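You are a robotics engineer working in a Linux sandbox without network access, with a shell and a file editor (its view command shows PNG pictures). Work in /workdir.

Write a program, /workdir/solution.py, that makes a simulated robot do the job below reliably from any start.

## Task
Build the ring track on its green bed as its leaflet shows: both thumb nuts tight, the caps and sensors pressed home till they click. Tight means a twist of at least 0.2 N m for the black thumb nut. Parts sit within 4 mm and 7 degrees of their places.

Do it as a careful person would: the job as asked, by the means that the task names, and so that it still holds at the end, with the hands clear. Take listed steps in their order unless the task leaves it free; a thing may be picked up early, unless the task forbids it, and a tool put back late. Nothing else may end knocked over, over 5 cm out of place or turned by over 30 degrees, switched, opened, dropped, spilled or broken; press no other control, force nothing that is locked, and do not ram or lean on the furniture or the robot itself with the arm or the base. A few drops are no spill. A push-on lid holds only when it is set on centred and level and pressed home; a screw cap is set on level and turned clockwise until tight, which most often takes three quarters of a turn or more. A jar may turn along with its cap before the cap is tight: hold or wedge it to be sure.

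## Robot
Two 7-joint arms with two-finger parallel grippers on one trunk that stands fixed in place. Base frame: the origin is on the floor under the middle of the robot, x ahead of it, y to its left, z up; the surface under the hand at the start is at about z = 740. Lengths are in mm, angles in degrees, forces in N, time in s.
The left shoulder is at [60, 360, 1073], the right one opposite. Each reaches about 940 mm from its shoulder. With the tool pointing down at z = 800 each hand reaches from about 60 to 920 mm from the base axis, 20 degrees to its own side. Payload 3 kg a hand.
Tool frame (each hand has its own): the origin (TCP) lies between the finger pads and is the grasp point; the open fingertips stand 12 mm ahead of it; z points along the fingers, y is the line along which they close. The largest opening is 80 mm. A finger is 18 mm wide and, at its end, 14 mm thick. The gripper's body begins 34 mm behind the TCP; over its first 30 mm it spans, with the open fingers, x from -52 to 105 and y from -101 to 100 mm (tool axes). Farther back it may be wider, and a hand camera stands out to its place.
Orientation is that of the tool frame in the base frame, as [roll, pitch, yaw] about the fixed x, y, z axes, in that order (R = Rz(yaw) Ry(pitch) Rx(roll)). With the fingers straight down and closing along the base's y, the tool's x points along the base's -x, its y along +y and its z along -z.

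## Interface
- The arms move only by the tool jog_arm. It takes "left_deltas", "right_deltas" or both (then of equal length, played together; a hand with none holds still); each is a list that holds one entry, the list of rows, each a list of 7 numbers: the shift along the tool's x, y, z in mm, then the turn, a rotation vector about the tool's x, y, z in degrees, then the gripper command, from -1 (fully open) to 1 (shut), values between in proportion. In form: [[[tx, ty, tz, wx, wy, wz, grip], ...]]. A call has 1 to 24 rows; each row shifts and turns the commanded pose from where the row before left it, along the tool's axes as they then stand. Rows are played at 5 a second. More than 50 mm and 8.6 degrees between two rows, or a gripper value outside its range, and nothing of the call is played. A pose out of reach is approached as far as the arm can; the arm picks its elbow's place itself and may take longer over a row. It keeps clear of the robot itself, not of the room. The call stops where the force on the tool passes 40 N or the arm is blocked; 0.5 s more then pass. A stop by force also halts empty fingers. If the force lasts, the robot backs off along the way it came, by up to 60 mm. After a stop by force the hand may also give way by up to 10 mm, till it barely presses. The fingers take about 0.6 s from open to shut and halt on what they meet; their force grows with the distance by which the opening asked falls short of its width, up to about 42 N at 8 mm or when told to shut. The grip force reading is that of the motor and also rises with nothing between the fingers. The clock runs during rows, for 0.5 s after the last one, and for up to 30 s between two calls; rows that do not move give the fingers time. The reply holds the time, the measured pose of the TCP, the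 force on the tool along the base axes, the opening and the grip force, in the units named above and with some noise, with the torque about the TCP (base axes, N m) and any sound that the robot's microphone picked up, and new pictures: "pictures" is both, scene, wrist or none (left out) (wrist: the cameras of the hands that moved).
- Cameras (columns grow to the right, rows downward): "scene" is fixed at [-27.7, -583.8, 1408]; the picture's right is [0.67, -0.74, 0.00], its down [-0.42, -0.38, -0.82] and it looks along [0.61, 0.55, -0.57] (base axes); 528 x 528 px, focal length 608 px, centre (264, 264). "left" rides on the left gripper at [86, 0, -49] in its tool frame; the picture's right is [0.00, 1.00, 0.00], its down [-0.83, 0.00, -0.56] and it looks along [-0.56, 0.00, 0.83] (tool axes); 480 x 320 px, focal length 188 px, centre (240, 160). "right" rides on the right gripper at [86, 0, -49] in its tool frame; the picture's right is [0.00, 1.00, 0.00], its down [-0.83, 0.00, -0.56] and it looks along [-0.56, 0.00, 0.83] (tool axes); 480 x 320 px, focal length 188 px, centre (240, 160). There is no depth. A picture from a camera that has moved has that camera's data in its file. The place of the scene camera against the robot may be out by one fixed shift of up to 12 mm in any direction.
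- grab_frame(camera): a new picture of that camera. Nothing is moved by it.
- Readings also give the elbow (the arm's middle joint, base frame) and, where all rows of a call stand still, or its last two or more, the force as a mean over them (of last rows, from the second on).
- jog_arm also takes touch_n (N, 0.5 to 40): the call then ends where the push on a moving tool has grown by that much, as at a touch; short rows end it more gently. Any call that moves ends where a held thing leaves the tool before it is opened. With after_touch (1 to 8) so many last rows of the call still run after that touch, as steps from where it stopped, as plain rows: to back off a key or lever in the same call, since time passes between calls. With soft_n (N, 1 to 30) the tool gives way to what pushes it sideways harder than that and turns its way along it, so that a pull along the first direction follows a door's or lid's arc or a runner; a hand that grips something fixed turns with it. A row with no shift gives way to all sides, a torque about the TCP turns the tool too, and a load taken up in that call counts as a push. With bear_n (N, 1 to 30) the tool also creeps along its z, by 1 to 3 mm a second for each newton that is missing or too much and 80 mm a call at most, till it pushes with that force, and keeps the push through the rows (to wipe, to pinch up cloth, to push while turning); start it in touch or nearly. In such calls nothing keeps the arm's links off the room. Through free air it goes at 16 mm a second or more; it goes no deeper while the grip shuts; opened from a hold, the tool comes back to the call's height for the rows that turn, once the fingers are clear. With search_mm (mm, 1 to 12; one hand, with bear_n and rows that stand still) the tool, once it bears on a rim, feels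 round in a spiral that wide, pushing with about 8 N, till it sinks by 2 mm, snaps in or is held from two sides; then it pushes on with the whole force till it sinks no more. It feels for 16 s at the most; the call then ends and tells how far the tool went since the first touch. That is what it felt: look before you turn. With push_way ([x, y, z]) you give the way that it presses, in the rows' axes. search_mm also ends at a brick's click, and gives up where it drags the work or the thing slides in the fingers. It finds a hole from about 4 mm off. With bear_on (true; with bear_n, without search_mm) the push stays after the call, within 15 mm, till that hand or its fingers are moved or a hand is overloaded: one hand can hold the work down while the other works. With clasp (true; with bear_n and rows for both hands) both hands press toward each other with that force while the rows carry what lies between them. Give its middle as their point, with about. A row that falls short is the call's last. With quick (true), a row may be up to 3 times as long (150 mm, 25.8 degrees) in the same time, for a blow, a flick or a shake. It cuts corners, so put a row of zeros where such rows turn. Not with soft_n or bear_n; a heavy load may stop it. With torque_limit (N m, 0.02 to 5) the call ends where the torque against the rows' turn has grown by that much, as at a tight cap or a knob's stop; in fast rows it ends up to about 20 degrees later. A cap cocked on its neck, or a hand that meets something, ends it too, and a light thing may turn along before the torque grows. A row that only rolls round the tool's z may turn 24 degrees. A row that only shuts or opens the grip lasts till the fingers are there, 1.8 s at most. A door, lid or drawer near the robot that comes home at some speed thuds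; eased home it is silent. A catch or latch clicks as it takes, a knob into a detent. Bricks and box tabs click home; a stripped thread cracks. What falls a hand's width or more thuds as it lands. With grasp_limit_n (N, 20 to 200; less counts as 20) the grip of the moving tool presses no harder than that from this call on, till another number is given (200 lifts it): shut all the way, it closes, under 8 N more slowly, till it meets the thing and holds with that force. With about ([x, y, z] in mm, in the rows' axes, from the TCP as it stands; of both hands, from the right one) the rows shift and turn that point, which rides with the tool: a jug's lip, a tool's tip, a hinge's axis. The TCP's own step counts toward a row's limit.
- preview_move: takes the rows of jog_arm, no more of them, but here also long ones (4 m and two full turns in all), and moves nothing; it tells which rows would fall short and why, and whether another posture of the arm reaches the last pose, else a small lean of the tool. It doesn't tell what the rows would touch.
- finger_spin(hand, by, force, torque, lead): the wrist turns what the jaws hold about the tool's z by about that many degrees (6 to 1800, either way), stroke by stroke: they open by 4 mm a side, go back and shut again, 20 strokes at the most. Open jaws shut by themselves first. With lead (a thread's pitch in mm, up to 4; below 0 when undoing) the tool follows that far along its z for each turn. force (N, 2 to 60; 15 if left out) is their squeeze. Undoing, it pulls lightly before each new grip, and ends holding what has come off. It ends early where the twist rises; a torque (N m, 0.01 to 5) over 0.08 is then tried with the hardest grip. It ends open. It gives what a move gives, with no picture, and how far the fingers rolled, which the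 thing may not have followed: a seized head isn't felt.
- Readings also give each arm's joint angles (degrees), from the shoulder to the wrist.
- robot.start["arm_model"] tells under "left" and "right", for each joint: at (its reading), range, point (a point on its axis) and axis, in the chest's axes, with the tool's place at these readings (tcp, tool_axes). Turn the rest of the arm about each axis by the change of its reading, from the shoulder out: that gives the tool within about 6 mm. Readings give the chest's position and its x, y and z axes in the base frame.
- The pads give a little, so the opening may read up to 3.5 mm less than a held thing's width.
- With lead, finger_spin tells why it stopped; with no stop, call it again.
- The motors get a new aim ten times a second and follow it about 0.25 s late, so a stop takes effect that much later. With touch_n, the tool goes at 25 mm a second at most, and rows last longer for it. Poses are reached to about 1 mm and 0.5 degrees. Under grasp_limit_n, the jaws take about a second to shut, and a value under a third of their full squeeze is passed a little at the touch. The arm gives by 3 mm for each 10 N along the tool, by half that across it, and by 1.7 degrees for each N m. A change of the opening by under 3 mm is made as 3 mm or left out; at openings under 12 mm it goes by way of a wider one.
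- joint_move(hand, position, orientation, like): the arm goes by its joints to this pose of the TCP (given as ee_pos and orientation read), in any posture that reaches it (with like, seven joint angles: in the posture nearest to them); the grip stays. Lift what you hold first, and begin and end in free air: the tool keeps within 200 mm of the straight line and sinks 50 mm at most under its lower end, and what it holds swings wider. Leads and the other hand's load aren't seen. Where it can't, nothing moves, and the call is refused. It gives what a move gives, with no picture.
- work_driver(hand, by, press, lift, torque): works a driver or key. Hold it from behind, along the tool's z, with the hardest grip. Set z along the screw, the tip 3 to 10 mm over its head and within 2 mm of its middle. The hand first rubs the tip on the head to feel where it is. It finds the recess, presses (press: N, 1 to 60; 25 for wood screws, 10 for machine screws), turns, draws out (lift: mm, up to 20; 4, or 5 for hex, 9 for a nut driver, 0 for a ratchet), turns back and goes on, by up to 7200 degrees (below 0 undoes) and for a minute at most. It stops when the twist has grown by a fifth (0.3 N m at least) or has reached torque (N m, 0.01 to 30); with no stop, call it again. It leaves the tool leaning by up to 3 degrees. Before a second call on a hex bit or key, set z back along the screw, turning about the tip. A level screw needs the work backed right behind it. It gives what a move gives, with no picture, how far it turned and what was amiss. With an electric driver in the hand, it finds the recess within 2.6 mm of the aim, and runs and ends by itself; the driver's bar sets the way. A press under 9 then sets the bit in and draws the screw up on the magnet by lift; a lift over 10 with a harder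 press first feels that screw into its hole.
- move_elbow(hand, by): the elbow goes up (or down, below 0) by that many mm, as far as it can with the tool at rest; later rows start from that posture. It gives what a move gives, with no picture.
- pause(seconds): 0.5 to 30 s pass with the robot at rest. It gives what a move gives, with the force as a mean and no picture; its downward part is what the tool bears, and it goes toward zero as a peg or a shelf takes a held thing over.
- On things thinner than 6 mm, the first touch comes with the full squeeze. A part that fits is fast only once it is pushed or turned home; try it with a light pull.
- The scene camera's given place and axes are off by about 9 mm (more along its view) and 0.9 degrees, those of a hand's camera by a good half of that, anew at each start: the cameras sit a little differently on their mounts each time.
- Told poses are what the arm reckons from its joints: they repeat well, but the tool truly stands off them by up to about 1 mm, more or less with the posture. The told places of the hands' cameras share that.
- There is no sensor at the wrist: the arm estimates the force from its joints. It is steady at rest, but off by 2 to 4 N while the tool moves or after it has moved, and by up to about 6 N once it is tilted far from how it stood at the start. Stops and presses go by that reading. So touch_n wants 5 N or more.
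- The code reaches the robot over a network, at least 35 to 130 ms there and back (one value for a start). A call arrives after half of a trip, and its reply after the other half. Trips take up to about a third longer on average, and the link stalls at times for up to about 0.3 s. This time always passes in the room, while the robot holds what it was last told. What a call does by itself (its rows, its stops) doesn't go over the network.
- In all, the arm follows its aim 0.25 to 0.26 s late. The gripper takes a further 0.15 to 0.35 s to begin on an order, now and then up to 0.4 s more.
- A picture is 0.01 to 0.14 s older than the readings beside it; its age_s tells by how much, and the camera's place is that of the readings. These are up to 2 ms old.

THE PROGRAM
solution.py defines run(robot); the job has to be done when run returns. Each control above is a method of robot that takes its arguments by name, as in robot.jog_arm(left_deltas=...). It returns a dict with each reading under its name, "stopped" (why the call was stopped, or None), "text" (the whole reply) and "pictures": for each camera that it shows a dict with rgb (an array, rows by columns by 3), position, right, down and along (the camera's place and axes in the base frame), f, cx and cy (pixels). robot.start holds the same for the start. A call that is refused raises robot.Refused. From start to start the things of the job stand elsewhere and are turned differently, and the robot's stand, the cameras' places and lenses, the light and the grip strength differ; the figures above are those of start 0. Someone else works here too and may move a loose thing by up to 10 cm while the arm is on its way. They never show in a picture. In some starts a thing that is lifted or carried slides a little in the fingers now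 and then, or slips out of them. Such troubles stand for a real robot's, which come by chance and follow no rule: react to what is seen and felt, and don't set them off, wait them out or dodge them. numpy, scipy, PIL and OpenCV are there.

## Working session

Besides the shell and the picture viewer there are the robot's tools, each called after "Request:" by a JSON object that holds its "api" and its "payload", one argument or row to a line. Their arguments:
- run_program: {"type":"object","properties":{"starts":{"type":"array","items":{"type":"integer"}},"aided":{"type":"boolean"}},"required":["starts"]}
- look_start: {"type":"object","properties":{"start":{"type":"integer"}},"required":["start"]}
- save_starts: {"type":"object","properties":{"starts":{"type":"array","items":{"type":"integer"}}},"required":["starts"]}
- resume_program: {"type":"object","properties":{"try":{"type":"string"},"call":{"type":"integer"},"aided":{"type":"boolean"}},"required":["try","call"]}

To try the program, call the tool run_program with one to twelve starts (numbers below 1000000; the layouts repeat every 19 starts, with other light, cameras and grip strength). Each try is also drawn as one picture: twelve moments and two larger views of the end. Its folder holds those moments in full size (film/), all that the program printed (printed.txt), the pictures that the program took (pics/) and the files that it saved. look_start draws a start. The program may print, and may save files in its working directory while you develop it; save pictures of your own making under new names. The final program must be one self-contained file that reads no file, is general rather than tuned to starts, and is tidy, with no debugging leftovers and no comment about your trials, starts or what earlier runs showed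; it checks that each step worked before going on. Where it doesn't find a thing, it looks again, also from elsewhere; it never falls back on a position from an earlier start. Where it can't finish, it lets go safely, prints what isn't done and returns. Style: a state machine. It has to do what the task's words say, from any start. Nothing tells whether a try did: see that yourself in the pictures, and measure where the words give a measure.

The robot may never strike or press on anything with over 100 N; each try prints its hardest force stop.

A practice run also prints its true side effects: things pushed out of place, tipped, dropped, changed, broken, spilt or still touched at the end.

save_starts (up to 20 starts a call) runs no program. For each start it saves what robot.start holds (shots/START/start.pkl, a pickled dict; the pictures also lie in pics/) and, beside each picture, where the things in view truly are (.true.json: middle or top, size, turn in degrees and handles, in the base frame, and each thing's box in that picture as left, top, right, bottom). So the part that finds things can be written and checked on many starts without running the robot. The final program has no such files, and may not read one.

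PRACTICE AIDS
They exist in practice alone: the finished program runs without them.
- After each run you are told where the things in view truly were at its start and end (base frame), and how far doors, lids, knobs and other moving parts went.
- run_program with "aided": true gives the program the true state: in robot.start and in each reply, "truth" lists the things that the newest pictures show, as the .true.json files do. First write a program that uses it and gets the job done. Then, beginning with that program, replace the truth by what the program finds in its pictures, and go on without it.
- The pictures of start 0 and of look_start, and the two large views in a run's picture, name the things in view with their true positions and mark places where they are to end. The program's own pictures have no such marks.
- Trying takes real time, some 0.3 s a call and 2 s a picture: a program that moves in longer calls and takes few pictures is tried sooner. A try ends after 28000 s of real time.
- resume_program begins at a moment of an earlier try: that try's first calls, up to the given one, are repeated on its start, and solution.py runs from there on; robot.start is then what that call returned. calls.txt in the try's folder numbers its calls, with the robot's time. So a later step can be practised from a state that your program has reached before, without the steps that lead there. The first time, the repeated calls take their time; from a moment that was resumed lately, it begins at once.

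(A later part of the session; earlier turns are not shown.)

```bash
cd /workdir && cat src/z_machine.py
```

```text
# ----------------------------------------------------------------------------------------------
# The state machine
# ----------------------------------------------------------------------------------------------

NUT_TORQUES = (0.33, 0.33, 0.33, 0.33, 0.28, 0.25)
NUT_THREAD = 7.6
NUT_PITCH = 1.25
SNAP_FORCES = (15, 23, 30)
MOST_TRIES = 14
BED_VIEWS = [(0, -20, 200, 0, 0), (0, -55, 125, 0, -18), (20, 0, 130, 50, 0), (0, 10, 140, 0, 18),
             (0, 0, 130, -80, 0)]
SURVEY_POINTS = [(-70, 80), (-220, 50), (-220, -170), (-70, -170), (80, -170), (230, -170),
                 (380, -170), (380, 60), (230, 60), (80, 80)]


class State(enum.Enum):
    """Each value names the Builder's method that does the state's work and returns the next."""
    FIND_BED = "find_bed"
    CALIBRATE = "calibrate"
    SURVEY = "survey"
    CHOOSE = "choose"
    SEARCH = "search"
    APPROACH = "approach"
    DRAG = "drag"
    GRASP = "grasp"
    LOOSEN = "loosen"
    LIFT = "lift"
    CARRY = "carry"
    TURN_OVER = "turn_over"
    SET_DOWN = "set_down"
    INSERT = "insert"
    PRESS = "press"
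    TIGHTEN = "tighten"
    CHECK = "check"
    RECOVER = "recover"
    FINISH = "finish"
    END = None


class Stuck(Exception):
    """The job can't be brought any farther."""


class Builder:
    def __init__(self, robot):
        self.troubles = (Blocked, robot.Refused, ValueError, cv2.error)
        self.arms = [Arm(robot, "left"), Arm(robot, "right")]
        self.steps = leaflet_steps()
        self.world = self.planner = self.plan = None
        self.final_move = False
        self.lost_at = []
        self.tries = collections.Counter()

    def run(self):
        state = State.FIND_BED
        while state is not State.END:
            try:
                state = getattr(self, state.value)()
            except self.troubles as trouble:
                print(f"{state.value}: {trouble}")
                state = State.RECOVER
            except Stuck as trouble:
                print(f"Giving up: {trouble}")
                state = State.FINISH

    # --- helpers ---

    @property
    def step(self):
        return next((step for step in self.steps if not step.done), None)

    @property
    def needed(self):
        return collections.Counter(step.kind.name for step in self.steps if not step.done)

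    @property
    def missing(self):
        return [name for name, count in self.needed.items() if len(self.world.stock(KINDS[name])) < count]

    def attempt(self, what, most=MOST_TRIES):
        """Count a try at something within the present step; returns how many went before."""
        self.tries[self.step, what] += 1
        if self.tries[self.step, what] > most:
            raise Stuck(f"too many tries to {what}")
        return self.tries[self.step, what] - 1

    def use(self, arm):
        """Park the other arm, and bring this one into a good posture."""
        for other in self.arms:
            if other is not arm and not other.parked:
                self.straighten(other)
                self.park(other)
        self.arm = arm
        self.straighten(arm)
        return arm

    def park(self, arm):
        self.travel(arm, shift(300, 430 * arm.outward, 1030) @ DOWN)
        arm.parked = True

    def straighten(self, arm):
        if arm.twisted:
            with contextlib.suppress(OutOfReach):
                self.travel(arm, shift(300, 230 * arm.outward, 1060) @ DOWN)
            if arm.pose[0, 3] < 380 and arm.pose[2, 3] > 1000:
                arm.unwind()

    def travel(self, arm, goal, opening=None):
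        """Go round everything to the goal; an empty hand opens that far once it has risen."""
        if not self.world:
            arm.move(goal)
            return
        load, opening = [self.plan.thing] if arm.holding else [], opening or arm.opening
        solids = self.plan.loaded_hand if load else hand_solids(round(max(arm.width, opening)))
        corners = self.world.obstacles(*load).route(arm, arm.aim, goal, solids)
        if not corners:
            arm.out_of_reach.append(goal)
            raise OutOfReach(f"the {arm.side} arm has no clear way")
        if opening > arm.opening:
            arm.move(corners.pop(0))
        arm.opening = opening
        arm.move(*corners)

    def look_at(self, points, yaw=0):
        """Pictures from above these points of the table (in the bed's frame)."""
        views, obstacles = [], self.world.obstacles()
        for x, y in points:
            options = []
            for inward, back, arm in itertools.product((0, 60, 120, 180), (0, 60, 120), self.arms):
                spot = carry(self.world.bed, (x - inward * np.sign(x), y - back, 180))
                tool = shift(*spot) @ turn(z=yaw) @ shift(x=30) @ DOWN
                options.append(((inward + back) / 20 + arm.parked + arm.strain(tool), (arm, tool)))
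            best = cheapest(options, lambda option: 20 * obstacles.crowding(option[1], OPEN), 40)
            if best:
                arm, tool = best[1]
                self.use(arm)
                with contextlib.suppress(OutOfReach):
                    self.travel(arm, tool, OPEN)
                views.append(arm.look())
        return views

    def lose(self, *things):
        """These things aren't where they were thought to be."""
        self.lost_at += [carry(inv(self.world.bed), thing.middle)[:2] for thing in things]
        self.world.loose = [thing for thing in self.world.loose if thing not in things]
        return State.SEARCH

    def off_place(self, pose):
        """Where the planned thing, with that pose, is from the present step's place."""
        return (carry(pose, self.plan.thing.kind.shape.middle)
                - carry(self.arm.bed @ self.step.place, self.step.kind.shape.middle))

    def let_go(self):
        """Open a little and draw back the way the hand came."""
        arm = self.arm
        if arm.opening == 0:
            arm.open(arm.width + 9)
        arm.move(shift(*40 * arm.bed[:3, :3] @ self.plan.way) @ arm.aim)

    def measure_grip(self, doubt=0.04):
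        """Look at how the part sits in the fingers now. Returns the picture and how sure that is."""
        plan, view = self.plan, self.arm.look()
        if not self.arm.holding:
            raise Blocked(f"the {plan.thing.kind.name} slipped out")
        finder, doubt = self.world.finder([view], plan.thing), doubt + 0.08 * plan.edge_on
        sure, held = finder.in_hand(plan.thing.kind, inv(plan.grip), inv(plan.first_grip), doubt)
        plan.grip = inv(held)
        return view, sure

    # --- getting to know the bench ---

    def find_bed(self):
        shift_x = (0, 120, -60)[self.attempt("find the bed", 3)]
        views = []
        for arm in self.arms:
            arm.move(shift(300 + shift_x, 200 * arm.outward, 1080) @ DOWN)
            views.append(arm.look())
            learn_table_tone(views[-1:], shift(z=TABLE_Z), (450, -250), (750, 250))
        bed = find_bed(views)
        for arm in self.arms:
            arm.bed = bed
        return State.FIND_BED if bed is None else State.CALIBRATE

    def calibrate(self):
        for arm in reversed(self.arms):
            side, views = self.use(arm).outward, []
            inward = unit((arm.shoulder - arm.bed[:3, 3]) * (1, 1, 0))
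            for x, y, z, yaw, lean in BED_VIEWS:
                tool = shift(*carry(arm.bed, (x * side, y, z))) @ turn(z=yaw * side) @ DOWN @ turn(y=lean)
                back = min(range(0, 241, 20), key=lambda by: by / 50 + arm.strain(shift(*by * inward) @ tool))
                with contextlib.suppress(OutOfReach):
                    arm.move(shift(*back * inward) @ tool)
                views.append(arm.look())
            arm.move(views[0].tool)
            learn_table_tone(views, arm.bed, (-200, -150), (200, 130))
            bed = find_bed(views)
            mount, bed, share = calibrate(views, arm.bed if bed is None else bed)
            if share < 0.45:
                return State.FIND_BED
            arm.camera.mount, arm.bed = mount, bed
        if gap(*(arm.bed for arm in self.arms))[0] > 4:
            return State.FIND_BED
        self.world = World(self.arm.bed)
        self.planner = Planner(self.world, self.arms, self.steps)
        return State.SURVEY

    def survey(self):
        views = self.look_at(SURVEY_POINTS, (0, 20, -20, 0)[self.attempt("survey the bench", 4)])
        if not self.world.find_fixtures(views):
            return State.SURVEY
        self.world.find_parts(views, self.needed, strayed=False, enough=0.45)
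        self.world.find_clutter(views)
        return State.SEARCH if self.missing else State.CHOOSE

    def search(self):
        """Look round where things were lost, or else over the whole bench, each time turned anew."""
        world, step, nearby, rounds = self.world, self.step, bool(self.lost_at), 0
        if nearby:
            self.attempt("find a part again", 30)
            x, y = self.lost_at[-1]
            views = self.look_at([(x - 60, y - 50), (x + 60, y - 50), (x, y + 40)])
            self.lost_at.pop()
        else:
            rounds = self.attempt("find the missing parts", 5)
            views = self.look_at(SURVEY_POINTS, (25, -25, 50, -50, 0)[rounds])
        self.lose(*world.moved(views, 0.85 if nearby else 0.3))
        world.find_at(views, step.kind, [world.bed @ step.place], self.needed[step.kind.name], strayed=True)
        world.find_parts(views, self.needed, strayed=True, enough=0.5 - 0.03 * rounds)
        world.find_clutter(views)
        if not self.missing:
            self.lost_at = []
        return State.SEARCH if self.missing and (nearby or self.lost_at) else State.CHOOSE

    # --- deciding what to move ---

    def choose(self):
        step = self.step
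        if step is None:
            return State.FINISH
        if not self.world.stock(step.kind):
            return State.SEARCH
        early = self.attempt(f"plan for the {step.name}", 60) < 20
        room = early and self.planner.make_room(step)
        direct = not room and self.planner.place(step)
        self.plan, self.final_move = room or direct or self.planner.prepare(step), bool(direct)
        if not self.plan:
            if self.attempt(f"find a way to take the {step.name}", 3) != 1:
                return self.lose(*self.world.stock(step.kind))
            self.world.clutter = []
            for arm in self.arms:
                arm.out_of_reach = []
            return State.CHOOSE
        self.use(self.plan.arm)
        return State.APPROACH if self.within_reach(self.plan) else State.CHOOSE

    def hover_height(self):
        return self.step.travel + 20 if self.final_move else 30

    def within_reach(self, plan):
        """Ask the arm whether it can go all the way; what it can't is barred from later plans."""
        arm, above = plan.arm, shift(z=75) @ plan.pick
        there = self.world.obstacles().route(arm, arm.aim, above, hand_solids(plan.opening))
        if not there or not arm.reaches(there + [plan.pick]):
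            arm.out_of_reach.append(plan.pick)
            return False
        onward = self.world.obstacles(plan.thing).route(
            arm, shift(z=35) @ plan.pick, plan.place(self.hover_height()), plan.loaded_hand)
        if not onward or not arm.reaches(there + [plan.pick] + onward + [plan.place()]):
            arm.out_of_reach.append(plan.place())
            return False
        return True

    # --- moving a part ---

    def approach(self):
        """Come down over the part, and see that it and its neighbours are still there.

        Where these close looks have twice been gainsaid by wider ones, the fingers decide."""
        arm, plan, thing, views = self.arm, self.plan, self.plan.thing, []
        wary = self.attempt("come down on a part", 15) % 3 < 2
        self.travel(arm, shift(z=75) @ plan.pick, plan.opening)
        for height in (75, 30):
            arm.move(shift(z=height) @ plan.pick)
            views.append(arm.look())
            finder, before, expected = self.world.finder(views, thing), thing.pose, plan.pick
            spread = EDGE_ON if plan.edge_on else self.world.spread_of(thing)
            sure, pose = finder.follow(thing.kind, thing.pose, spread)
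            if thing.strayed and len(views) > 1:
                spot = shift(*thing.middle[:2], thing.corners[:, 2].min()) @ turn(z=heading(pose[:3, 0]))
                other = finder.settle_anyhow(thing.kind, spot)
                sure, pose = other if other[0] > sure + 0.03 else (sure, pose)
                thing.strayed = False
            if sure > 0.35 and finder.refine(views[-1:], thing.kind, pose, spread, (2, 1.5))[0] > 0.17:
                thing.pose = pose
            elif wary:
                return self.lose(thing)
            moved = wary and self.world.moved(views[-1:])
            if moved:
                return self.lose(*moved)
            if (angle_between(before[2, :3], thing.pose[2, :3]) > 8 or gap(expected, plan.pick)[1] > 30
                    or self.world.obstacles(thing).clearance(hand_solids(plan.opening), plan.pick) < 0):
                return State.CHOOSE
        del self.tries[self.step, "come down on a part"]
        return State.DRAG if plan.drags else State.GRASP

    def drag(self):
        arm, plan = self.arm, self.plan
        self.attempt("drag a part", 8)
        arm.feel([shift(z=15) @ plan.pick, shift(z=-8) @ plan.pick], 2, touch_n=6)
        arm.bear(7, -UP, 24, (plan.place() - plan.pick)[:3, 3] * (1, 1, 0))
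        arm.move(shift(z=40) @ arm.aim)
        plan.thing.pose = self.world.bed @ plan.goal
        return self.lose(plan.thing)

    def grasp(self):
        arm, plan = self.arm, self.plan
        self.attempt("take a part", 30)
        flat = plan.thing.flat
        arm.feel([shift(z=20) @ plan.pick, shift(z=-5 * flat) @ plan.pick], 2 if flat else 4,
                 touch_n=6 if flat else 10)
        if gap(arm.pose, plan.pick)[0] < 5 + 2 * flat:
            arm.open(0)
            if arm.holding and abs(arm.width - plan.width) < 4 + abs(plan.skew) / 5:
                on_stud = self.step.threaded and norm(self.off_place(plan.thing.pose)[:2]) < 4
                return State.LOOSEN if on_stud and self.final_move else State.LIFT
            arm.open(plan.opening)
        arm.move(shift(z=50) @ arm.aim)
        return self.lose(plan.thing)

    def lift(self):
        """Lift the part; one that is part way on is drawn off the way it goes on."""
        arm, step, by = self.arm, self.step, 35 * UP
        if norm(self.off_place(self.plan.thing.pose)) < 20:
            by = (step.travel + 10) * arm.bed[:3, :3] @ step.way
        arm.move(shift(*by) @ arm.aim)
        return State.CARRY

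    def carry(self):
        """Bring the part over its goal; where it has slid too far for that, lay it down."""
        arm, plan = self.arm, self.plan
        unseen = self.measure_grip()[1] < 0.3 and not plan.edge_on
        if plan.thing.face_down:
            return State.TURN_OVER
        if unseen and self.attempt("see the held part", 30) == 0 or not self.grip_suits():
            return self.put_aside()
        self.travel(arm, plan.place(self.hover_height()))
        return State.INSERT if self.final_move else State.SET_DOWN

    def turn_over(self):
        """Pass the part to the other hand, which takes it from its upper face and lays it down."""
        self.attempt("turn a part over", 6)
        giving, (meeting, taking) = self.plan, self.planner.hand_over(self.plan)
        self.travel(giving.arm, meeting @ giving.grip)
        self.measure_grip()
        taking.thing.pose = giving.arm.pose @ inv(giving.grip)
        self.travel(taking.arm, taking.pick @ shift(z=-70), OPEN)
        if not taking.arm.feel([taking.pick], 2, touch_n=10):
            taking.arm.open(taking.width + 8)
            taking.arm.open(0)
        self.plan, empty = (taking, giving.arm) if taking.arm.holding else (giving, taking.arm)
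        self.arm = self.plan.arm
        empty.open(OPEN)
        empty.feel([empty.aim @ shift(z=-70)], 5)
        self.park(empty)
        return self.put_aside()

    def grip_suits(self):
        """Whether the part can go to its goal as it now sits in the fingers."""
        plan, tool = self.plan, self.plan.place()
        if self.final_move and self.step.threaded:
            if norm(plan.grip[:2, 3]) > 1.5 or norm(lean_of(tool)) > 3:
                return False
        obstacles = self.world.obstacles(plan.thing)
        return (self.arm.strain(tool) < math.inf
                and obstacles.clearance(hand_solids(round(plan.width)), tool) > -1)

    def put_aside(self):
        """Carry the held part to a free spot, to take it anew from there."""
        self.attempt("put a part aside")
        plan = self.planner.lay_down(self.plan)
        if plan:
            self.plan, self.final_move = plan, False
        self.travel(self.arm, self.plan.place(self.hover_height()))
        return State.INSERT if self.final_move else State.SET_DOWN

    def set_down(self):
        arm, plan = self.arm, self.plan
        self.measure_grip()
        arm.feel([plan.place(20), plan.place(-8)], 2, touch_n=6)
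        plan.thing.pose = self.world.bed @ plan.goal
        self.let_go()
        return self.lose(plan.thing)

    # --- fitting a part ---

    def aim_at_base(self, view):
        """The tool's pose with the part at its place, by where the picture shows what it sits on."""
        plan, base = self.plan, self.world.named(self.step.base)
        held = Thing(plan.thing.kind, view.tool @ inv(plan.grip))
        expected = self.arm.bed @ inv(self.world.bed) @ base.pose
        finder = self.world.finder([view], base, plan.thing, more=[held])
        sure, pose = finder.refine([view], base.kind, expected, IN_PLACE, (3, 2, 1.5))
        trusted = sure > 0.45 and gap(pose, expected)[0] < 3
        return pose @ inv(expected) @ plan.place() if trusted else plan.place()

    def insert(self):
        """Line the part up, lower it by feel, and see that it has gone on before letting go."""
        arm, plan, step = self.arm, self.plan, self.step
        self.measure_grip()
        if self.attempt(f"fit the {step.name}") % 3 == 2 or not self.grip_suits():
            return self.put_aside()
        arm.move(plan.place(step.travel + 7))
        seat = self.aim_at_base(self.measure_grip()[0])
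        out = arm.bed[:3, :3] @ step.way
        rest = NUT_THREAD if step.threaded else 0

        def height():
            return (arm.pose[:3, 3] - seat[:3, 3]) @ out - rest

        arm.felt_home = False
        arm.feel([shift(*(step.travel + 3) * out) @ seat, shift(*(rest - 3) * out) @ seat], 2, touch_n=6)
        if height() > 3:
            arm.bear(8, -out, min(24, 5 + int(height() / 3)))
        if height() > (1.3 if rest else 3.5):
            arm.bear(10, -out, search_mm=1.5 if rest else 3)
        if step.snaps and height() < 5:
            self.press_home()
        if not arm.felt_home:
            self.measure_grip(0.25 if abs(height()) < 3 else 0.04)
            if norm(self.off_place(arm.pose @ inv(plan.grip))) > rest + np.clip(step.travel - 12, 4.5, 10):
                arm.move(shift(*(self.hover_height() - height()) * out) @ arm.aim)
                return State.CARRY if self.measure_grip()[1] > 0.4 or plan.edge_on else self.put_aside()
        if rest:
            return State.TIGHTEN
        self.let_go()
        return State.PRESS if step.snaps and not arm.felt_home else State.CHECK

    def press_home(self):
        """Press ever harder till it clicks; a last short shove goes beyond the force that can be asked."""
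        arm, way = self.arm, self.arm.bed[:3, :3] @ self.step.push
        for force in SNAP_FORCES:
            if not arm.felt_home:
                arm.bear(force, way, 8)
        if not arm.felt_home:
            arm.feel([shift(*2 * way) @ arm.aim], 0.4)

    def press(self):
        """Press on top of a part with the shut fingertips: it may slide in a grip before it clicks."""
        arm, step = self.arm, self.step
        self.plan.thing.pose = arm.bed @ step.place
        plan = self.planner.touch(self.plan.thing, [arm], [UPRIGHT])
        if plan:
            arm.move(shift(z=30) @ plan.pick)
            arm.open(0)
            if arm.feel([shift(z=12) @ plan.pick, shift(z=-4) @ plan.pick], 2, touch_n=6):
                self.press_home()
            arm.move(shift(z=50) @ plan.pick)
        return State.CHECK

    def tighten(self):
        """Run the nut down the whole of its thread, till the twist asked for is reached."""
        arm, rolled = self.arm, 0.0
        for torque in NUT_TORQUES:
            stop = arm.spin(by=1800, force=40, torque=torque, lead=NUT_PITCH)
            rolled += arm.reply["fingers rolled"]
            arm.felt_home = "torque asked for" in stop and rolled / 360 * NUT_PITCH > NUT_THREAD - 2.5
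            if arm.felt_home:
                break
        self.let_go()
        return State.CHECK

    def loosen(self):
        """Take a nut that didn't go home off its stud again."""
        self.attempt(f"undo the {self.step.name}", 10)
        self.arm.spin(by=-1800, force=40, torque=1, lead=-NUT_PITCH)
        return State.LIFT if self.arm.holding else State.LOOSEN

    def check(self):
        """See that the part sits at its place, with the hand clear."""
        arm, step, thing = self.arm, self.step, self.plan.thing
        views = [arm.look()]
        arm.move(shift(z=25) @ arm.aim)
        if self.world.obstacles(thing).clearance(hand_solids(60), arm.aim) > 4:
            arm.open(60)
        views.append(arm.look())
        goal = arm.bed @ self.plan.goal
        sure, pose = self.world.finder(views, thing).refine(views, step.kind, goal, SEATED)
        if self.plan.edge_on:
            views = self.look_at([(step.place[0, 3] + aside, -30) for aside in (-60, 80)])
            finder = self.world.finder(views, thing)
            sure_askew, askew = finder.lean(step.kind, pose)
            if sure_askew > finder.refine(views, step.kind, pose, SEATED)[0] + 0.05:
                pose = askew
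        thing.pose = self.world.bed @ step.place
        seen_home = sure > 0.35 and np.less(gap(pose, goal), (3.5, 6)).all()
        if not (arm.felt_home if step.snaps or step.threaded else seen_home):
            return self.lose(thing)
        print(f"The {step.name} is in place.")
        self.world.loose.remove(thing)
        self.world.fast.append(thing)
        step.done = True
        for each in self.arms:
            each.felt_home, each.out_of_reach = False, []
        return State.CHOOSE

    # --- trouble, and the end ---

    def recover(self):
        arm = self.arm
        self.attempt("get past a stop")
        if not self.world:
            return State.FIND_BED
        if not self.world.named("rack"):
            return State.SURVEY
        if arm.opening == 0:
            arm.open(0)
            if not arm.holding:
                self.plan.thing.pose = arm.pose @ inv(self.plan.grip)
                self.lose(self.plan.thing)
                arm.open(20)
        arm.move(shift(z=20) @ arm.aim)
        return State.CARRY if arm.holding else State.SEARCH if self.lost_at else State.CHOOSE

    def finish(self):
        """Lay down what is still held, take the hand clear of the work, and tell how things stand."""
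        arm = self.arm
        with contextlib.suppress(*self.troubles):
            aside = arm.holding and self.planner.lay_down(self.plan)
            if aside:
                self.plan = aside
                self.travel(arm, aside.place(30))
        with contextlib.suppress(*self.troubles):
            if arm.holding:
                arm.feel([shift(z=-200) @ arm.aim], 4, touch_n=6)
                self.let_go()
            if self.world:
                self.look_at([(0, -170)])
        undone = [step.name for step in self.steps if not step.done]
        print("Not done: " + ", ".join(undone) if undone else "The ring track is built.")
        return State.END


def run(robot):
    Builder(robot).run()
```

```bash
cd /workdir && cat src/e_arm.py src/g_steps.py src/h_world.py
```

```text
# ----------------------------------------------------------------------------------------------
# The arms
# ----------------------------------------------------------------------------------------------

DOWN = turn(y=180)
OPEN = 80.0
SHORT = "a pose is out of reach"
ELBOW_UP = [0, -50, 0, 160, 0, 70, 0]
STEP = 12


class Blocked(Exception):
    """A move through what was thought to be free air was stopped."""


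class OutOfReach(Blocked):
    """The arm can't get to a pose."""


def lean_of(pose):
    """The rotation vector by which a tool leans away from pointing straight down."""
    return unit(np.cross(-UP, pose[:3, 2])) * angle_between(-UP, pose[:3, 2])


class Arm:
    """One arm. aim is its commanded pose, and bed the bed's pose as this arm reckons it.

    felt_home tells that its part has clicked in or drawn tight."""

    def __init__(self, robot, side):
        self.robot, self.side, self.reply = robot, side, robot.start
        model, picture = robot.start["arm_model"][side], robot.start["pictures"][side]
        self.shoulder = np.add(robot.start["chest position"], model["point"][0])
        self.outward = np.sign(self.shoulder[1])
        self.upper_arm, self.forearm = norm(np.diff(np.array(model["point"])[[0, 3, 4]], axis=0), axis=1)
        self.mid_roll = self.outward * np.mean(model["range"][6])
        self.free_roll = np.ptp(model["range"][6]) / 2
        camera = shift(*picture["position"])
        camera[:3, :3] = Rotation.from_matrix(
            np.transpose([picture["right"], picture["down"], picture["along"]])).as_matrix()
        self.camera = Camera(inv(self.pose) @ camera)
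        self.aim, self.opening = self.pose, OPEN
        self.bed = None
        self.parked = self.felt_home = False
        self.out_of_reach = []

    def reading(self, name):
        return self.reply[f"{self.side}_{name}"]

    @property
    def pose(self):
        pose = shift(*self.reading("ee_pos"))
        pose[:3, :3] = Rotation.from_euler("xyz", self.reading("orientation"), True).as_matrix()
        return pose

    @property
    def width(self):
        return self.reading("grip_width")

    @property
    def holding(self):
        return self.opening == 0 and self.width > 1.5

    @property
    def twisted(self):
        return abs(self.reading("joint angles")[2]) > 33

    def wrist(self, pose):
        """Where the wrist is from the shoulder."""
        return carry(pose, (0, 0, -207)) - self.shoulder

    def roll(self, pose):
        """About how far the last joint stands from the middle of its range."""
        yaw = heading(-(turn(*-lean_of(pose)) @ pose)[:3, 0])
        return wrap(yaw - heading(self.wrist(pose)) - self.mid_roll)

    def strain(self, pose):
        """How awkward a pose is for this arm with its elbow up; infinite where it is out of reach."""
        wrist, roll = self.wrist(pose), abs(self.roll(pose))
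        outward = unit(wrist * (1, 1, 0))
        joint = wrist - 88 * carry(turn(*lean_of(pose)), outward)
        stretch = norm(joint)
        if (not 225 < stretch < 700 or roll > self.free_roll - 10
                or self.shoulder[2] + joint[2] < TABLE_Z + 115
                or any(np.less(gap(pose, other), (40, 25)).all() for other in self.out_of_reach)):
            return math.inf
        at_wrist = math.acos((self.forearm ** 2 + stretch ** 2 - self.upper_arm ** 2)
                             / (2 * self.forearm * stretch))
        ahead = math.atan2(pose[:3, 2] @ outward, -pose[2, 2])
        aside = abs(math.degrees(math.asin(pose[1, 2] * outward[0] - pose[0, 2] * outward[1])))
        bend = 78 + math.degrees(math.asin(joint[2] / stretch) - at_wrist - ahead)
        if bend < 0 and math.hypot(bend, aside) > 28:
            return math.inf
        return ((roll / 130) ** 4 + (max(stretch - 620, 280 - stretch, 0) / 40) ** 2
                + max(15 - bend, 0) * (aside + 10) / 300)

    def between(self, a, b, step, step_angle):
        """Poses from a to b that roll the way the last joint allows; level steps are thrice as long."""
        start, end = ([*pose[:3, 3], *lean_of(pose),
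                       self.roll(pose) + self.mid_roll + heading(self.wrist(pose))]
                      for pose in (a, b))
        change = np.subtract(end, start)
        length, angle = norm(change[:3] / (3, 3, 1)), norm(change[3:6]) + abs(change[6])
        count = max(length / step, angle / step_angle, 1)
        return [nudge(values[:6]) @ turn(z=values[6]) @ DOWN
                for values in np.linspace(start, end, math.ceil(count) + 1)[1:]]

    def path(self, corners, step=STEP, step_angle=8.4):
        """Poses through the corners, with a halt at each for the arm to catch up."""
        return [pose for a, b in zip(corners, corners[1:]) if not np.allclose(a, b, 0, 1e-4)
                for pose in self.between(a, b, step, step_angle) + [b] * 3][:-2]

    def rows(self, poses):
        steps = [inv(a) @ b for a, b in zip([self.aim] + poses, poses)]
        return [np.round([*step[:3, 3], *turn_of(step), 1 - 2 * self.opening / OPEN], 4).tolist()
                for step in steps]

    def jog(self, poses, pictures="none", **options):
        """Play one row for each pose. Returns why that was stopped, or None."""
        self.reply = self.robot.jog_arm(pictures=pictures, **options,
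                                        **{f"{self.side}_deltas": [self.rows(poses)]})
        self.felt_home |= bool(re.search("heard:.*(snap|click)", self.reply["text"]))
        miss = inv(poses[-1]) @ self.pose
        short = re.search(r"out of reach.*row (\d+)", self.reply["text"])
        if self.reply["stopped"] or "bear_n" in options:
            self.aim = self.pose
        elif np.less(gap(poses[-1], self.pose), (6, 3)).all():
            self.aim = poses[-1] @ nudge(0.2 * np.r_[miss[:3, 3], turn_of(miss)])
        elif short:
            self.aim = poses[int(short[1]) - 1]
            return SHORT
        else:
            self.aim = self.pose
        return self.reply["stopped"]

    def feel(self, corners, step=STEP, **options):
        """Go through the corners till something stops the hand, and tell what."""
        poses, self.parked = self.path([self.aim] + corners, step), False
        for first in range(0, len(poses), 24):
            stop = self.jog(poses[first:first + 24], **options)
            if stop == SHORT:
                self.out_of_reach.append(corners[-1])
                self.jog(self.path([self.aim, self.pose])[:24])
                raise OutOfReach(f"the {self.side} arm fell short")
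            if stop:
                return stop
        return None

    def move(self, *corners):
        stop = self.feel(list(corners))
        if stop:
            raise Blocked(f"the {self.side} arm was stopped: {stop}")
        if gap(self.pose, corners[-1])[0] > 2.5 and norm(self.reading("ft_force")) > 10:
            raise Blocked(f"the {self.side} arm bears on something")

    def reaches(self, corners):
        poses = self.path([self.aim] + corners, 2000, 90)
        rows = [row for row in self.rows(poses) if any(row[:6])]
        text = self.robot.preview_move(**{f"{self.side}_deltas": [rows[:24]]})["text"]
        return "fall short" not in text

    def unwind(self):
        """Go back to the posture with the elbow up, from which the arm drifts as it works."""
        with contextlib.suppress(self.robot.Refused):
            self.reply = self.robot.joint_move(hand=self.side, position=self.reading("ee_pos"),
                                               orientation=self.reading("orientation"), like=ELBOW_UP)
            self.aim = self.pose

    def open(self, width):
        self.opening = min(width, OPEN)
        self.jog([self.aim] * 2)

    def look(self):
        self.jog([self.aim], pictures="wrist")
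        return View(self.reply["pictures"][self.side], self.camera, self.pose, self.width)

    def bear(self, force, way, rows=6, along=(0, 0, 0), **options):
        """Creep that way (base axes) till the hand pushes with the force, and go along so far."""
        poses = [shift(*by) @ self.aim for by in np.linspace((0, 0, 0), along, rows)]
        return self.jog(poses, bear_n=force, **options, push_way=(self.aim[:3, :3].T @ way).tolist())

    def spin(self, **options):
        """Spin what is between the fingers, and tell why that ended early, if it did."""
        self.reply = self.robot.finger_spin(hand=self.side, **options)
        stop = self.reply["stopped"] or ""
        self.aim, self.opening = self.pose, 0 if "still held" in stop else self.width
        return stop


# ----------------------------------------------------------------------------------------------
# The leaflet's steps
# ----------------------------------------------------------------------------------------------

@dataclass(eq=False)
class Step:
    """A part's place on the bed, what it sits on, how far and from which way it goes on, and how
    far the hand may lean as it does."""
    name: str
    place: np.ndarray
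    base: str
    travel: float
    way: np.ndarray
    lean: float
    done: bool = False

    @property
    def kind(self):
        return KINDS[self.name.split()[-1]]

    @property
    def snaps(self):
        return self.kind.name in ("cap", "sensor")

    @property
    def push(self):
        """The way to press it home: on the track's ends, slanted in so that the track doesn't tip."""
        return unit(np.array([(8 - self.place[0, 3]) / 170 * (self.base == "rail"), 0, -1]))

    @property
    def threaded(self):
        return self.kind.name == "nut"

    @property
    def goals(self):
        return Goals([self.place @ twin for twin in self.kind.twins], self.way, self.lean)


def leaflet_steps():
    return [Step("coil", shift(0, 0, 19.5), "bed", 59, UP, 35),
            Step("left spring", shift(-59.8, 0, 23.4) @ turn(y=SLANT), "bed", 24, SLANT_UP, 70),
            Step("right spring", shift(46.2, 0, 23.4) @ turn(y=SLANT), "bed", 24, SLANT_UP, 70),
            Step("left weight", shift(-94, 0, 19.5), "bed", 27, UP, 35),
            Step("right weight", shift(94, 0, 19.5), "bed", 27, UP, 35),
            Step("left cap", shift(-94, 0, 39), "bed", 8, UP, 15),
            Step("right cap", shift(94, 0, 39), "bed", 8, UP, 15),
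            Step("carrier", shift(7.5, 0, 75.4), "bed", 16, SLANT_UP, 35),
            Step("chute", shift(10, 0, 102.8), "carrier", 28, UP, 35),
            Step("rail", shift(0.5, 0, 112.6), "chute", 18, UP, 35),
            Step("left nut", shift(-28, 10, 121.6), "rail", 9, UP, 3),
            Step("right nut", shift(44, 10, 121.6), "rail", 9, UP, 3),
            Step("stop", shift(107.8, 0, 112.8), "chute", 12, UP, 35),
            Step("left sensor", shift(-77.7, -8, 113.8), "rail", 8, UP, 65),
            Step("right sensor", shift(79.3, -8, 113.8), "rail", 8, UP, 65)]


# ----------------------------------------------------------------------------------------------
# What is known of the bench
# ----------------------------------------------------------------------------------------------

LEVELS = (0, 10, 21, 32, 46, 60, 103, 113, 122)


class World:
    """The things that stand fast, the tape on the bench, the loose parts, the clutter that belongs
    to no step, and the room that is kept for a hand."""

    def __init__(self, bed):
        self.bed, self.table = bed, bed[2, 3]
        self.fast = [Thing(KINDS["bed"], bed), Thing(KINDS["surrounds"], bed)]
        self.tape, self.loose, self.clutter, self.kept = [], [], [], []

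    def things(self, *without):
        return [thing for thing in self.fast + self.loose if thing not in without]

    def named(self, name):
        return next((thing for thing in self.fast if thing.kind.name == name), None)

    def stock(self, kind):
        return [thing for thing in self.loose if thing.kind is kind]

    def obstacles(self, *without, more=()):
        return Obstacles(self.things(*without) + self.clutter + list(more), self.table)

    def finder(self, views, *without, more=()):
        return Finder(views, self.things(*without) + self.tape + list(more))

    def grid(self, height=0.0):
        return Grid(self.bed @ shift(z=height), BENCH_LOW, BENCH_HIGH, 3)

    def on_bench(self, thing):
        return (carry(inv(self.bed), thing.corners)[:, :2] > BENCH_LOW).all()

    def spread_of(self, thing):
        """How far a loose thing's pose may be out."""
        level = min(thing.kind.tilt_between(way_up, thing.pose) for way_up in thing.kind.ways_up) < 2
        return ON_LEVEL if level and thing.corners[:, 2].min() < self.table + 2 else ASKEW

    def find_fixtures(self, views):
        """Find the tape, the leaflet and the rack; tell whether the last two are there."""
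        grid = self.grid()
        stripe = np.median(grid.gather(views, [view.paint("yellow") for view in views], 0), 0) > 0.4
        if stripe.any():
            self.tape = [Thing(KINDS["tape"], self.bed @ shift(np.median(grid.x[0, stripe]), grid.y.mean()))]
        finder, rack = self.finder(views), KINDS["rack"]
        racks = [finder.settle(rack, spot, rack.ways_up) for spot in finder.spots(rack, grid)]
        leaflet = find_leaflet(views, self.bed)
        if leaflet is None or not racks or racks[0][0] < 0.3:
            return False
        self.fast += [Thing(KINDS["leaflet"], leaflet), Thing(rack, racks[0][1])]
        return True

    def moved(self, views, plainly=0.85):
        """The loose things whose places these pictures show without them."""
        return [thing for thing in self.loose if self.finder(views, thing).misses(thing, plainly)]

    def find_at(self, views, kind, places, count, strayed):
        """Look for parts at these poses, or strayed ones askew there, till there are that many."""
        for place in places:
            taken = any(overlap(Thing(kind, place), thing) for thing in self.things() if thing.kind is kind)
            if len(self.stock(kind)) < count and not taken:
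                finder = self.finder(views)
                sure, pose = finder.follow(kind, place, NEAR_SEAT)
                if strayed:
                    sure, pose = max((sure, pose), finder.lean(kind, pose), key=by_first)
                if sure > (0.5 if strayed else 0.33) and gap(pose, place)[0] < 10:
                    self.loose.append(Thing(kind, pose, strayed and gap(pose, place)[1] > 10))

    def find_parts(self, views, needed, strayed, enough):
        """Look for parts till there are as many of each kind as needed says."""
        slots = [self.named("rack").pose @ slot for slot in RACK_SLOTS]
        self.find_at(views, KINDS["spring"], slots, needed["spring"], strayed)
        grids = [self.grid(height) for height in (LEVELS if strayed else LEVELS[:1])]
        for names in (("carrier", "chute", "rail", "coil", "spring"),
                      ("weight", "cap", "nut", "stop", "sensor")):
            kinds = [KINDS[name] for name in names if len(self.stock(KINDS[name])) < needed[name]]
            if any(kind.paint == "dark" for kind in kinds):
                kinds.append(KINDS["roller"])
            for thing in self.finder(views).find(kinds, grids, strayed, enough):
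                if len(self.stock(thing.kind)) < needed[thing.kind.name]:
                    self.loose.append(thing)

    def find_clutter(self, views):
        """Take whatever else covers the table in these pictures for something to keep clear of."""
        grid = self.grid()
        points = grid.points(0)
        known = bodies_of(self.things() + self.tape)
        looks = sum(read((view.open & ~view.cover(known, 4)).astype(np.float32), view.project(points))
                    * (norm(points - view.pose[:3, 3], axis=-1) < 340) for view in views)
        covered = ndimage.binary_opening((looks > 1.5) & ~grid.shows(views, "table"), np.ones((3, 3)))
        seen = points[looks > 1.5]
        self.clutter = [thing for thing in self.clutter
                        if not (norm(seen[:, :2] - thing.middle[:2], axis=1) < 30).any()]
        labels, count = ndimage.label(covered)
        for index in range(1, count + 1):
            (x, y), size, yaw = cv2.minAreaRect(points[labels == index][:, :2].astype(np.float32))
            shape = Shape([block(size[0] + 8, size[1] + 8, 0, 22)])
            self.clutter.append(Thing(fixture("clutter", shape), shift(x, y, self.table) @ turn(z=yaw)))

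    def free_spots(self, thing):
        """Places before the bed, in its frame, with room to lay a thing down; the best first."""
        room = 30 if thing.kind.long else thing.kind.shape.radius
        others = [solid.moved(inv(self.bed) @ pose)
                  for solid, pose in bodies_of(self.things(thing) + self.clutter + self.kept)]
        points = Grid(np.eye(4), (-250, -180), (340, 20), 10).points(10).reshape(-1, 3)
        free = np.min([solid.distance(points) for solid in others], 0) - room
        here = carry(inv(self.bed), thing.middle)
        worth = np.minimum(free, 70) - 0.05 * norm(points - here, axis=1) - 0.03 * np.abs(points[:, 0])
        worth -= 0.5 * np.maximum(400 - carry(self.bed, points)[:, 0], 0)
        spots = []
        for index in np.argsort(-worth):
            if free[index] > 10 and all(norm(points[index] - other) > 70 for other in spots):
                spots.append(points[index])
        return [shift(x, y) for x, y, _ in spots[:8]]

    def rests(self, thing, spot, way_up):
        """The turned spots, in the bed's frame, on which a thing fits when it lies that way up."""
        obstacles, kind = self.obstacles(thing), thing.kind
        level = sum((way_up @ twin @ inv(way_up))[2, 2] > 0.999 for twin in kind.twins)
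        for yaw in range(0, 360 // level, 30):
            laid = Thing(kind, self.bed @ kind.lying(spot @ turn(z=yaw), way_up))
            if self.on_bench(laid) and obstacles.clearance(kind.shape.bodies, laid.pose) >= 10:
                yield spot @ turn(z=yaw)
```

```bash
cd /workdir && ls runs/048_start196 | head -20; grep -n "" runs/048_start196/log.txt | sed -n '1,400p' | grep -n -i -E "sensor|stop" | tail -30 | cut -c1-220; wc -l runs/048_start196/log.txt
```

```text
calls.txt
film
film.png
joints.txt
log.txt
pics
printed.txt
rec.pkl
solution.py
state123.pkl
state151.pkl
state158.pkl
state165.pkl
state190.pkl
state214.pkl
state239.pkl
state264.pkl
state287.pkl
state313.pkl
state338.pkl
77:77:found spring[176. -70.  40.] spring[180. -22.  40.] rail[-317.   30.    4.] chute[-253.    1.   10.] carrier[-174. -109.   27.] coil[ 189. -151.   20.] nut[   7. -144.    9.] weight[140.  78.   9.] weight[ 269. -16
145:145:   #88 jog r t174 [543.3  40.7 796.8] F [-1.   0.1 -0.1] w 37.8 touch_n=6 stopped in row 15 (right hand): TOUCH
192:192:   #111 jog r t209 [543.3  84.2 841.4] F [-1.3 -0.9 -2.3] w 3.1 touch_n=6 stopped in row 11 (right hand): TOUCH
247:247:   #139 jog r t249 [543.9 -22.1 841.1] F [-1.3  0.6 -1.7] w 3.1 touch_n=6 stopped in row 12 (right hand): TOUCH
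329:329:   #183 jog r t329 [543.6 133.6 776.4] F [ 1.2 -0.3 -2.1] w 28.9 touch_n=6 stopped in row 24 (right hand): TOUCH
377:377:   #207 jog r t370 [543.4 -53.  776.5] F [ 0.3  2.4 -1. ] w 29.2 touch_n=6 stopped in row 23 (right hand): TOUCH
1249 runs/048_start196/log.txt
```

```bash
cd /workdir && cat dev/hook.py 2>/dev/null | head -150; ls dev
```

```text
# ---- dev hook
import pickle as _pk, time as _time, os as _os
np.set_printoptions(suppress=True,linewidth=200,precision=1)
_LOG=open('log.txt','w'); _J=open('joints.txt','w'); _N=[0]; _CALLS=[0]
def log(*a): print(*a,file=_LOG,flush=True)
def six(T): return np.r_[T[:3,3],turn_of(T)]
def _extra(r): return [l.replace('the force on the tool changed by as much as was asked','TOUCH').split('; the commanded pose')[0] for l in r['text'].split('\n') if l and not l.startswith(('left_','right_','chest','t:','left joints','right joints','picture','pics/','stops so far')) and '.png' not in l]
class _Spy:
    def __init__(s,r): s._r=r
    def __getattr__(s,n):
        f=getattr(s._r,n)
        if n in('start','Refused'): return f
        def g(**k):
            _CALLS[0]+=1; r=f(**k); side=k.get('hand') or ('left' if 'left_deltas' in k else 'right')
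            if side+'_ee_pos' in r:
                _J.write(' '.join(map(str,[_CALLS[0],int(side=='left'),*r[side+'_ee_pos'],*r[side+'_orientation'],*r[side+'_joint angles']]))+'\n'); _J.flush()
                log(f"   #{_CALLS[0]} {n[:3]} {side[0]} t{r['t']:.0f}",np.array(r[side+'_ee_pos']),'F',np.array(r[side+'_ft_force']),'w',r[side+'_grip_width'],*[f'{a}={b}' for a,b in k.items() if a not in(side+'_deltas','pictures','push_way','hand')],*_extra(r))
            elif 'fall short' in r['text']: log(f'   #{_CALLS[0]}',n,r['text'][:200])
            return r
        return g
_look=Arm.look
def _look2(self):
    v=_look(self); _N[0]+=1; v.name=str(_N[0]); v.truth=self.reply.get('truth'); log('   view',v.name)
    _pk.dump(dict(self.reply['pictures'][self.side],tp=v.tool[:3,3],tR=v.tool[:3,:3],w=v.width,side=self.side,mount=self.camera.mount,tone=self.camera.table_tone,truth=self.reply.get('truth')),open(f'v{_N[0]}.pkl','wb'))
    return v
Arm.look=_look2
_run=run
def run(robot):
    for c in('left','right'):
        if c not in robot.start['pictures']: robot.start['pictures'][c]=robot.grab_frame(camera=c)['pictures'][c]
    try: _run(_Spy(robot))
    except BaseException:
        import traceback; log(traceback.format_exc()); raise
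if 'Builder' in globals():
    import builtins as _b
    def print(*a,**k):
        if 'file' in k: return _b.print(*a,**k)
        log('PRINT',*a)
        if 'is in place' not in a[0]: _b.print(*[str(x)[:90] for x in a])
    def _wrap(cls,name,after):
        f=getattr(cls,name)
        def g(self,*a,**k):
            t=_time.process_time(); r=f(self,*a,**k); after(self,r,_time.process_time()-t,*a); return r
        setattr(cls,name,g)
    _REC=[]
    def _rec(views,kind,pose):
        _REC.extend((v.name,kind.name,pose) for v in views); _pk.dump(_REC,open('rec.pkl','wb'))
    _NM={'weight':'balance weight','nut':'black thumb nut','rail':'cover rail','stop':'end stop','coil':'magnet coil','chute':'ring chute','carrier':'track carrier','cap':'weight cap','spring':'leaf spring','sensor':'ring sensor'}
    def _tr(v,k,held):
        m=carry(v.tool@held,k.shape.middle); t=min([t for t in v.truth or [] if t['name']==_NM[k.name]],key=lambda t:norm(t['centre']-m),default=None)
        if not t: return ''
        c=carry(inv(v.tool),t['centre']); return f"true {c.round()} tilt {t.get('tilt')} err {(carry(held,k.shape.middle)-c).round()}"
    def _dump(b):
        w=b.world; L=lambda ts:[(t.kind.name,t.pose) for t in ts]
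        _pk.dump(dict(bed=w.bed,beds=[a.bed for a in b.arms],cams=[(a.camera.mount,a.camera.table_tone) for a in b.arms],aims=[a.aim for a in b.arms],parked=[a.parked for a in b.arms],arm=b.arms.index(b.arm),fast=L(w.fast),loose=L(w.loose),clutter=[(np.ptp(t.kind.shape.corners,axis=0),t.pose) for t in w.clutter],done=[s.done for s in b.steps],lost=b.lost_at,strayed=[t.strayed for t in w.loose]),open(f'state{_CALLS[0]}.pkl','wb'))
    def _state(n):
        f=getattr(Builder,n)
        def g(self):
            log('STATE',n,self.step and self.step.name,'call',_CALLS[0])
            if n in('choose','search'): _dump(self)
            t=_time.process_time(); r=f(self); t=_time.process_time()-t
            w=self.world; uv=lambda t:carry(inv(w.bed),t.middle).round()
            if n=='choose' and self.step and self.plan and r is not State.SEARCH: p=self.plan; log('plan',p.thing.kind.name,uv(p.thing),'final' if self.final_move else f'ASIDE{" DRAG" if p.drags else ""} to {p.goal[:2,3]}',p.arm.side,f'cost {p.cost:.1f} leans {norm(lean_of(p.pick)):.0f} {norm(lean_of(p.place())):.0f}',p.grip[:3,3],'' if r is State.APPROACH else 'UNREACHABLE',f'{t:.0f}s')
            if n in('survey','search'): log('found',*[f'{t.kind.name}{uv(t)}'+(f' tilt{angle_between(t.pose[:3,2],UP):.0f}' if n=='search' else '') for t in w.loose[-(15 if n=='survey' else 1):]],'missing',self.missing,'clutter',*[uv(t)[:2] for t in w.clutter if uv(t)[0]<390],f'{t:.0f}s')
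            return r
        setattr(Builder,n,g)
    for _s in State:
        if _s.value: _state(_s.value)
    _wrap(Finder,'in_hand',lambda s,r,t,k,h,*a:(log(f'inhand {r[0]:.2f}',six(r[1]@inv(h)),_tr(s.views[0],k,r[1])),_rec(s.views,k,s.views[0].tool@r[1])))
    _wrap(Finder,'follow',lambda s,r,t,k,p,*a:(log(f'follow {k.name} {r[0]:.2f}',six(inv(p)@r[1])),_rec(s.views[-1:],k,r[1])))
    _wrap(Finder,'refine',lambda s,r,t,v,k,p,sp=None,*a:sp not in(None,ON_LEVEL,EDGE_ON,NEAR_SEAT,ASKEW) and (log(f'{"base" if sp==IN_PLACE else "refine"} {k.name} {r[0]:.2f}',six(inv(p)@r[1])),_rec(v[:1],k,r[1])))
    def _aim(s,r,t,v): log('seat',r[:3,3],'shift',r[:3,3]-s.plan.place()[:3,3])
    _wrap(Builder,'aim_at_base',_aim)
    _CFG=dict(resume=None,drop=0,kinds=None)
    _init=Builder.__init__
    def _init2(self,robot):
        if not _CFG['resume']: return _init(self,robot)
        st=_pk.load(open(_CFG['resume'],'rb')); _init(self,robot); w=self.world=World(st['bed']); self.planner=Planner(w,self.arms,self.steps)
        w.fast=[Thing(KINDS[k],T) for k,T in st['fast']]; w.loose=[Thing(KINDS[k],T) for k,T in st['loose']]
        w.tape=[Thing(KINDS['tape'],w.bed@shift(363,43))]
        for t,f in zip(w.loose,st.get('strayed',[])): t.strayed=f
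        w.clutter=[Thing(fixture('clutter',Shape([block(s[0],s[1],0,22)])),T) for s,T in st['clutter']]
        for i,a in enumerate(self.arms): a.bed=st['beds'][i]; a.camera=Camera(*st['cams'][i]); a.aim=st['aims'][i]; a.parked=st['parked'][i]; a.opening=a.width
        self.arm=self.arms[st['arm']]; self.lost_at=st['lost']
        for s,d in zip(self.steps,st['done']): s.done=d
        self.find_bed=lambda: State.SEARCH if self.lost_at else State.CHOOSE
        _CALLS[0]=int(re.search(r'state(\d+)',_CFG['resume'])[1])+2
    _ch=Builder.choose
    Builder.choose=lambda self: State.END if _CFG.get('until') and next(s for s in self.steps if s.name==_CFG['until']).done else _ch(self)
    Builder.__init__=_init2
    _travel=Builder.travel; _DROPPED=set()
    def _travel2(self,arm,goal,opening=None):
        if arm.holding and self.final_move and self.step not in _DROPPED:
            _DROPPED.add(self.step); rng=np.random.default_rng(int(abs(goal[0,3]*1000)))
            if rng.random()<_CFG['drop'] and (not _CFG['kinds'] or self.step.kind.name in _CFG['kinds']):
                c=self.world.obstacles(self.plan.thing).route(arm,arm.aim,goal,self.plan.loaded_hand); P=arm.path([arm.aim]+c); P=P[:int(rng.integers(0,len(P)))]
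                for i in range(0,len(P),24): arm.jog(P[i:i+24])
                log('INJECT drop',self.step.name,carry(inv(arm.bed),arm.aim[:3,3]).round()); arm.open(arm.width+8); arm.open(0); raise Blocked('injected drop')
        return _travel(self,arm,goal,opening)
    Builder.travel=_travel2
    _bear=Arm.bear
    def _bear2(self,*a,**k):
        r=_bear(self,*a,**k)
        if _CFG.get('tilt'):
            T=self.robot._r.grab_frame(camera=self.side).get('truth') or []; _CALLS[0]+=1
            log('   TILT',[(t['name'][-6:],t['centre'],t.get('tilt')) for t in T if t['name'] in('cover rail','ring sensor') and t['centre'][2]>800])
        return r
    Arm.bear=_bear2
    _ph=Builder.press_home
    import sys as _sys
    Builder.press_home=lambda s: None if _CFG.get('nopress') and _sys._getframe(1).f_code.co_name=='insert' and s.tries[s.step,f'fit the {s.step.name}']<2 else _ph(s)
ba.py
base.py
brief.py
cal006.pkl
exp1.py
exp2.py
fitcore.py
fits.py
grasps.py
heights.py
hook.py
joints.py
lint.py
m1.py
off.py
poses006.pkl
rec.py
slides.py
slips.py
snaps.py
t2.py
t3.py
t_cal.py
t_col.py
t_ends.py
t_find.py
t_hand.py
t_inhand.py
t_last.py
t_over.py
t_pick.py
t_plan.py
t_search.py
t_spring.py
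t_survey.py
tones006.pkl
where.py
worlds006.pkl
```

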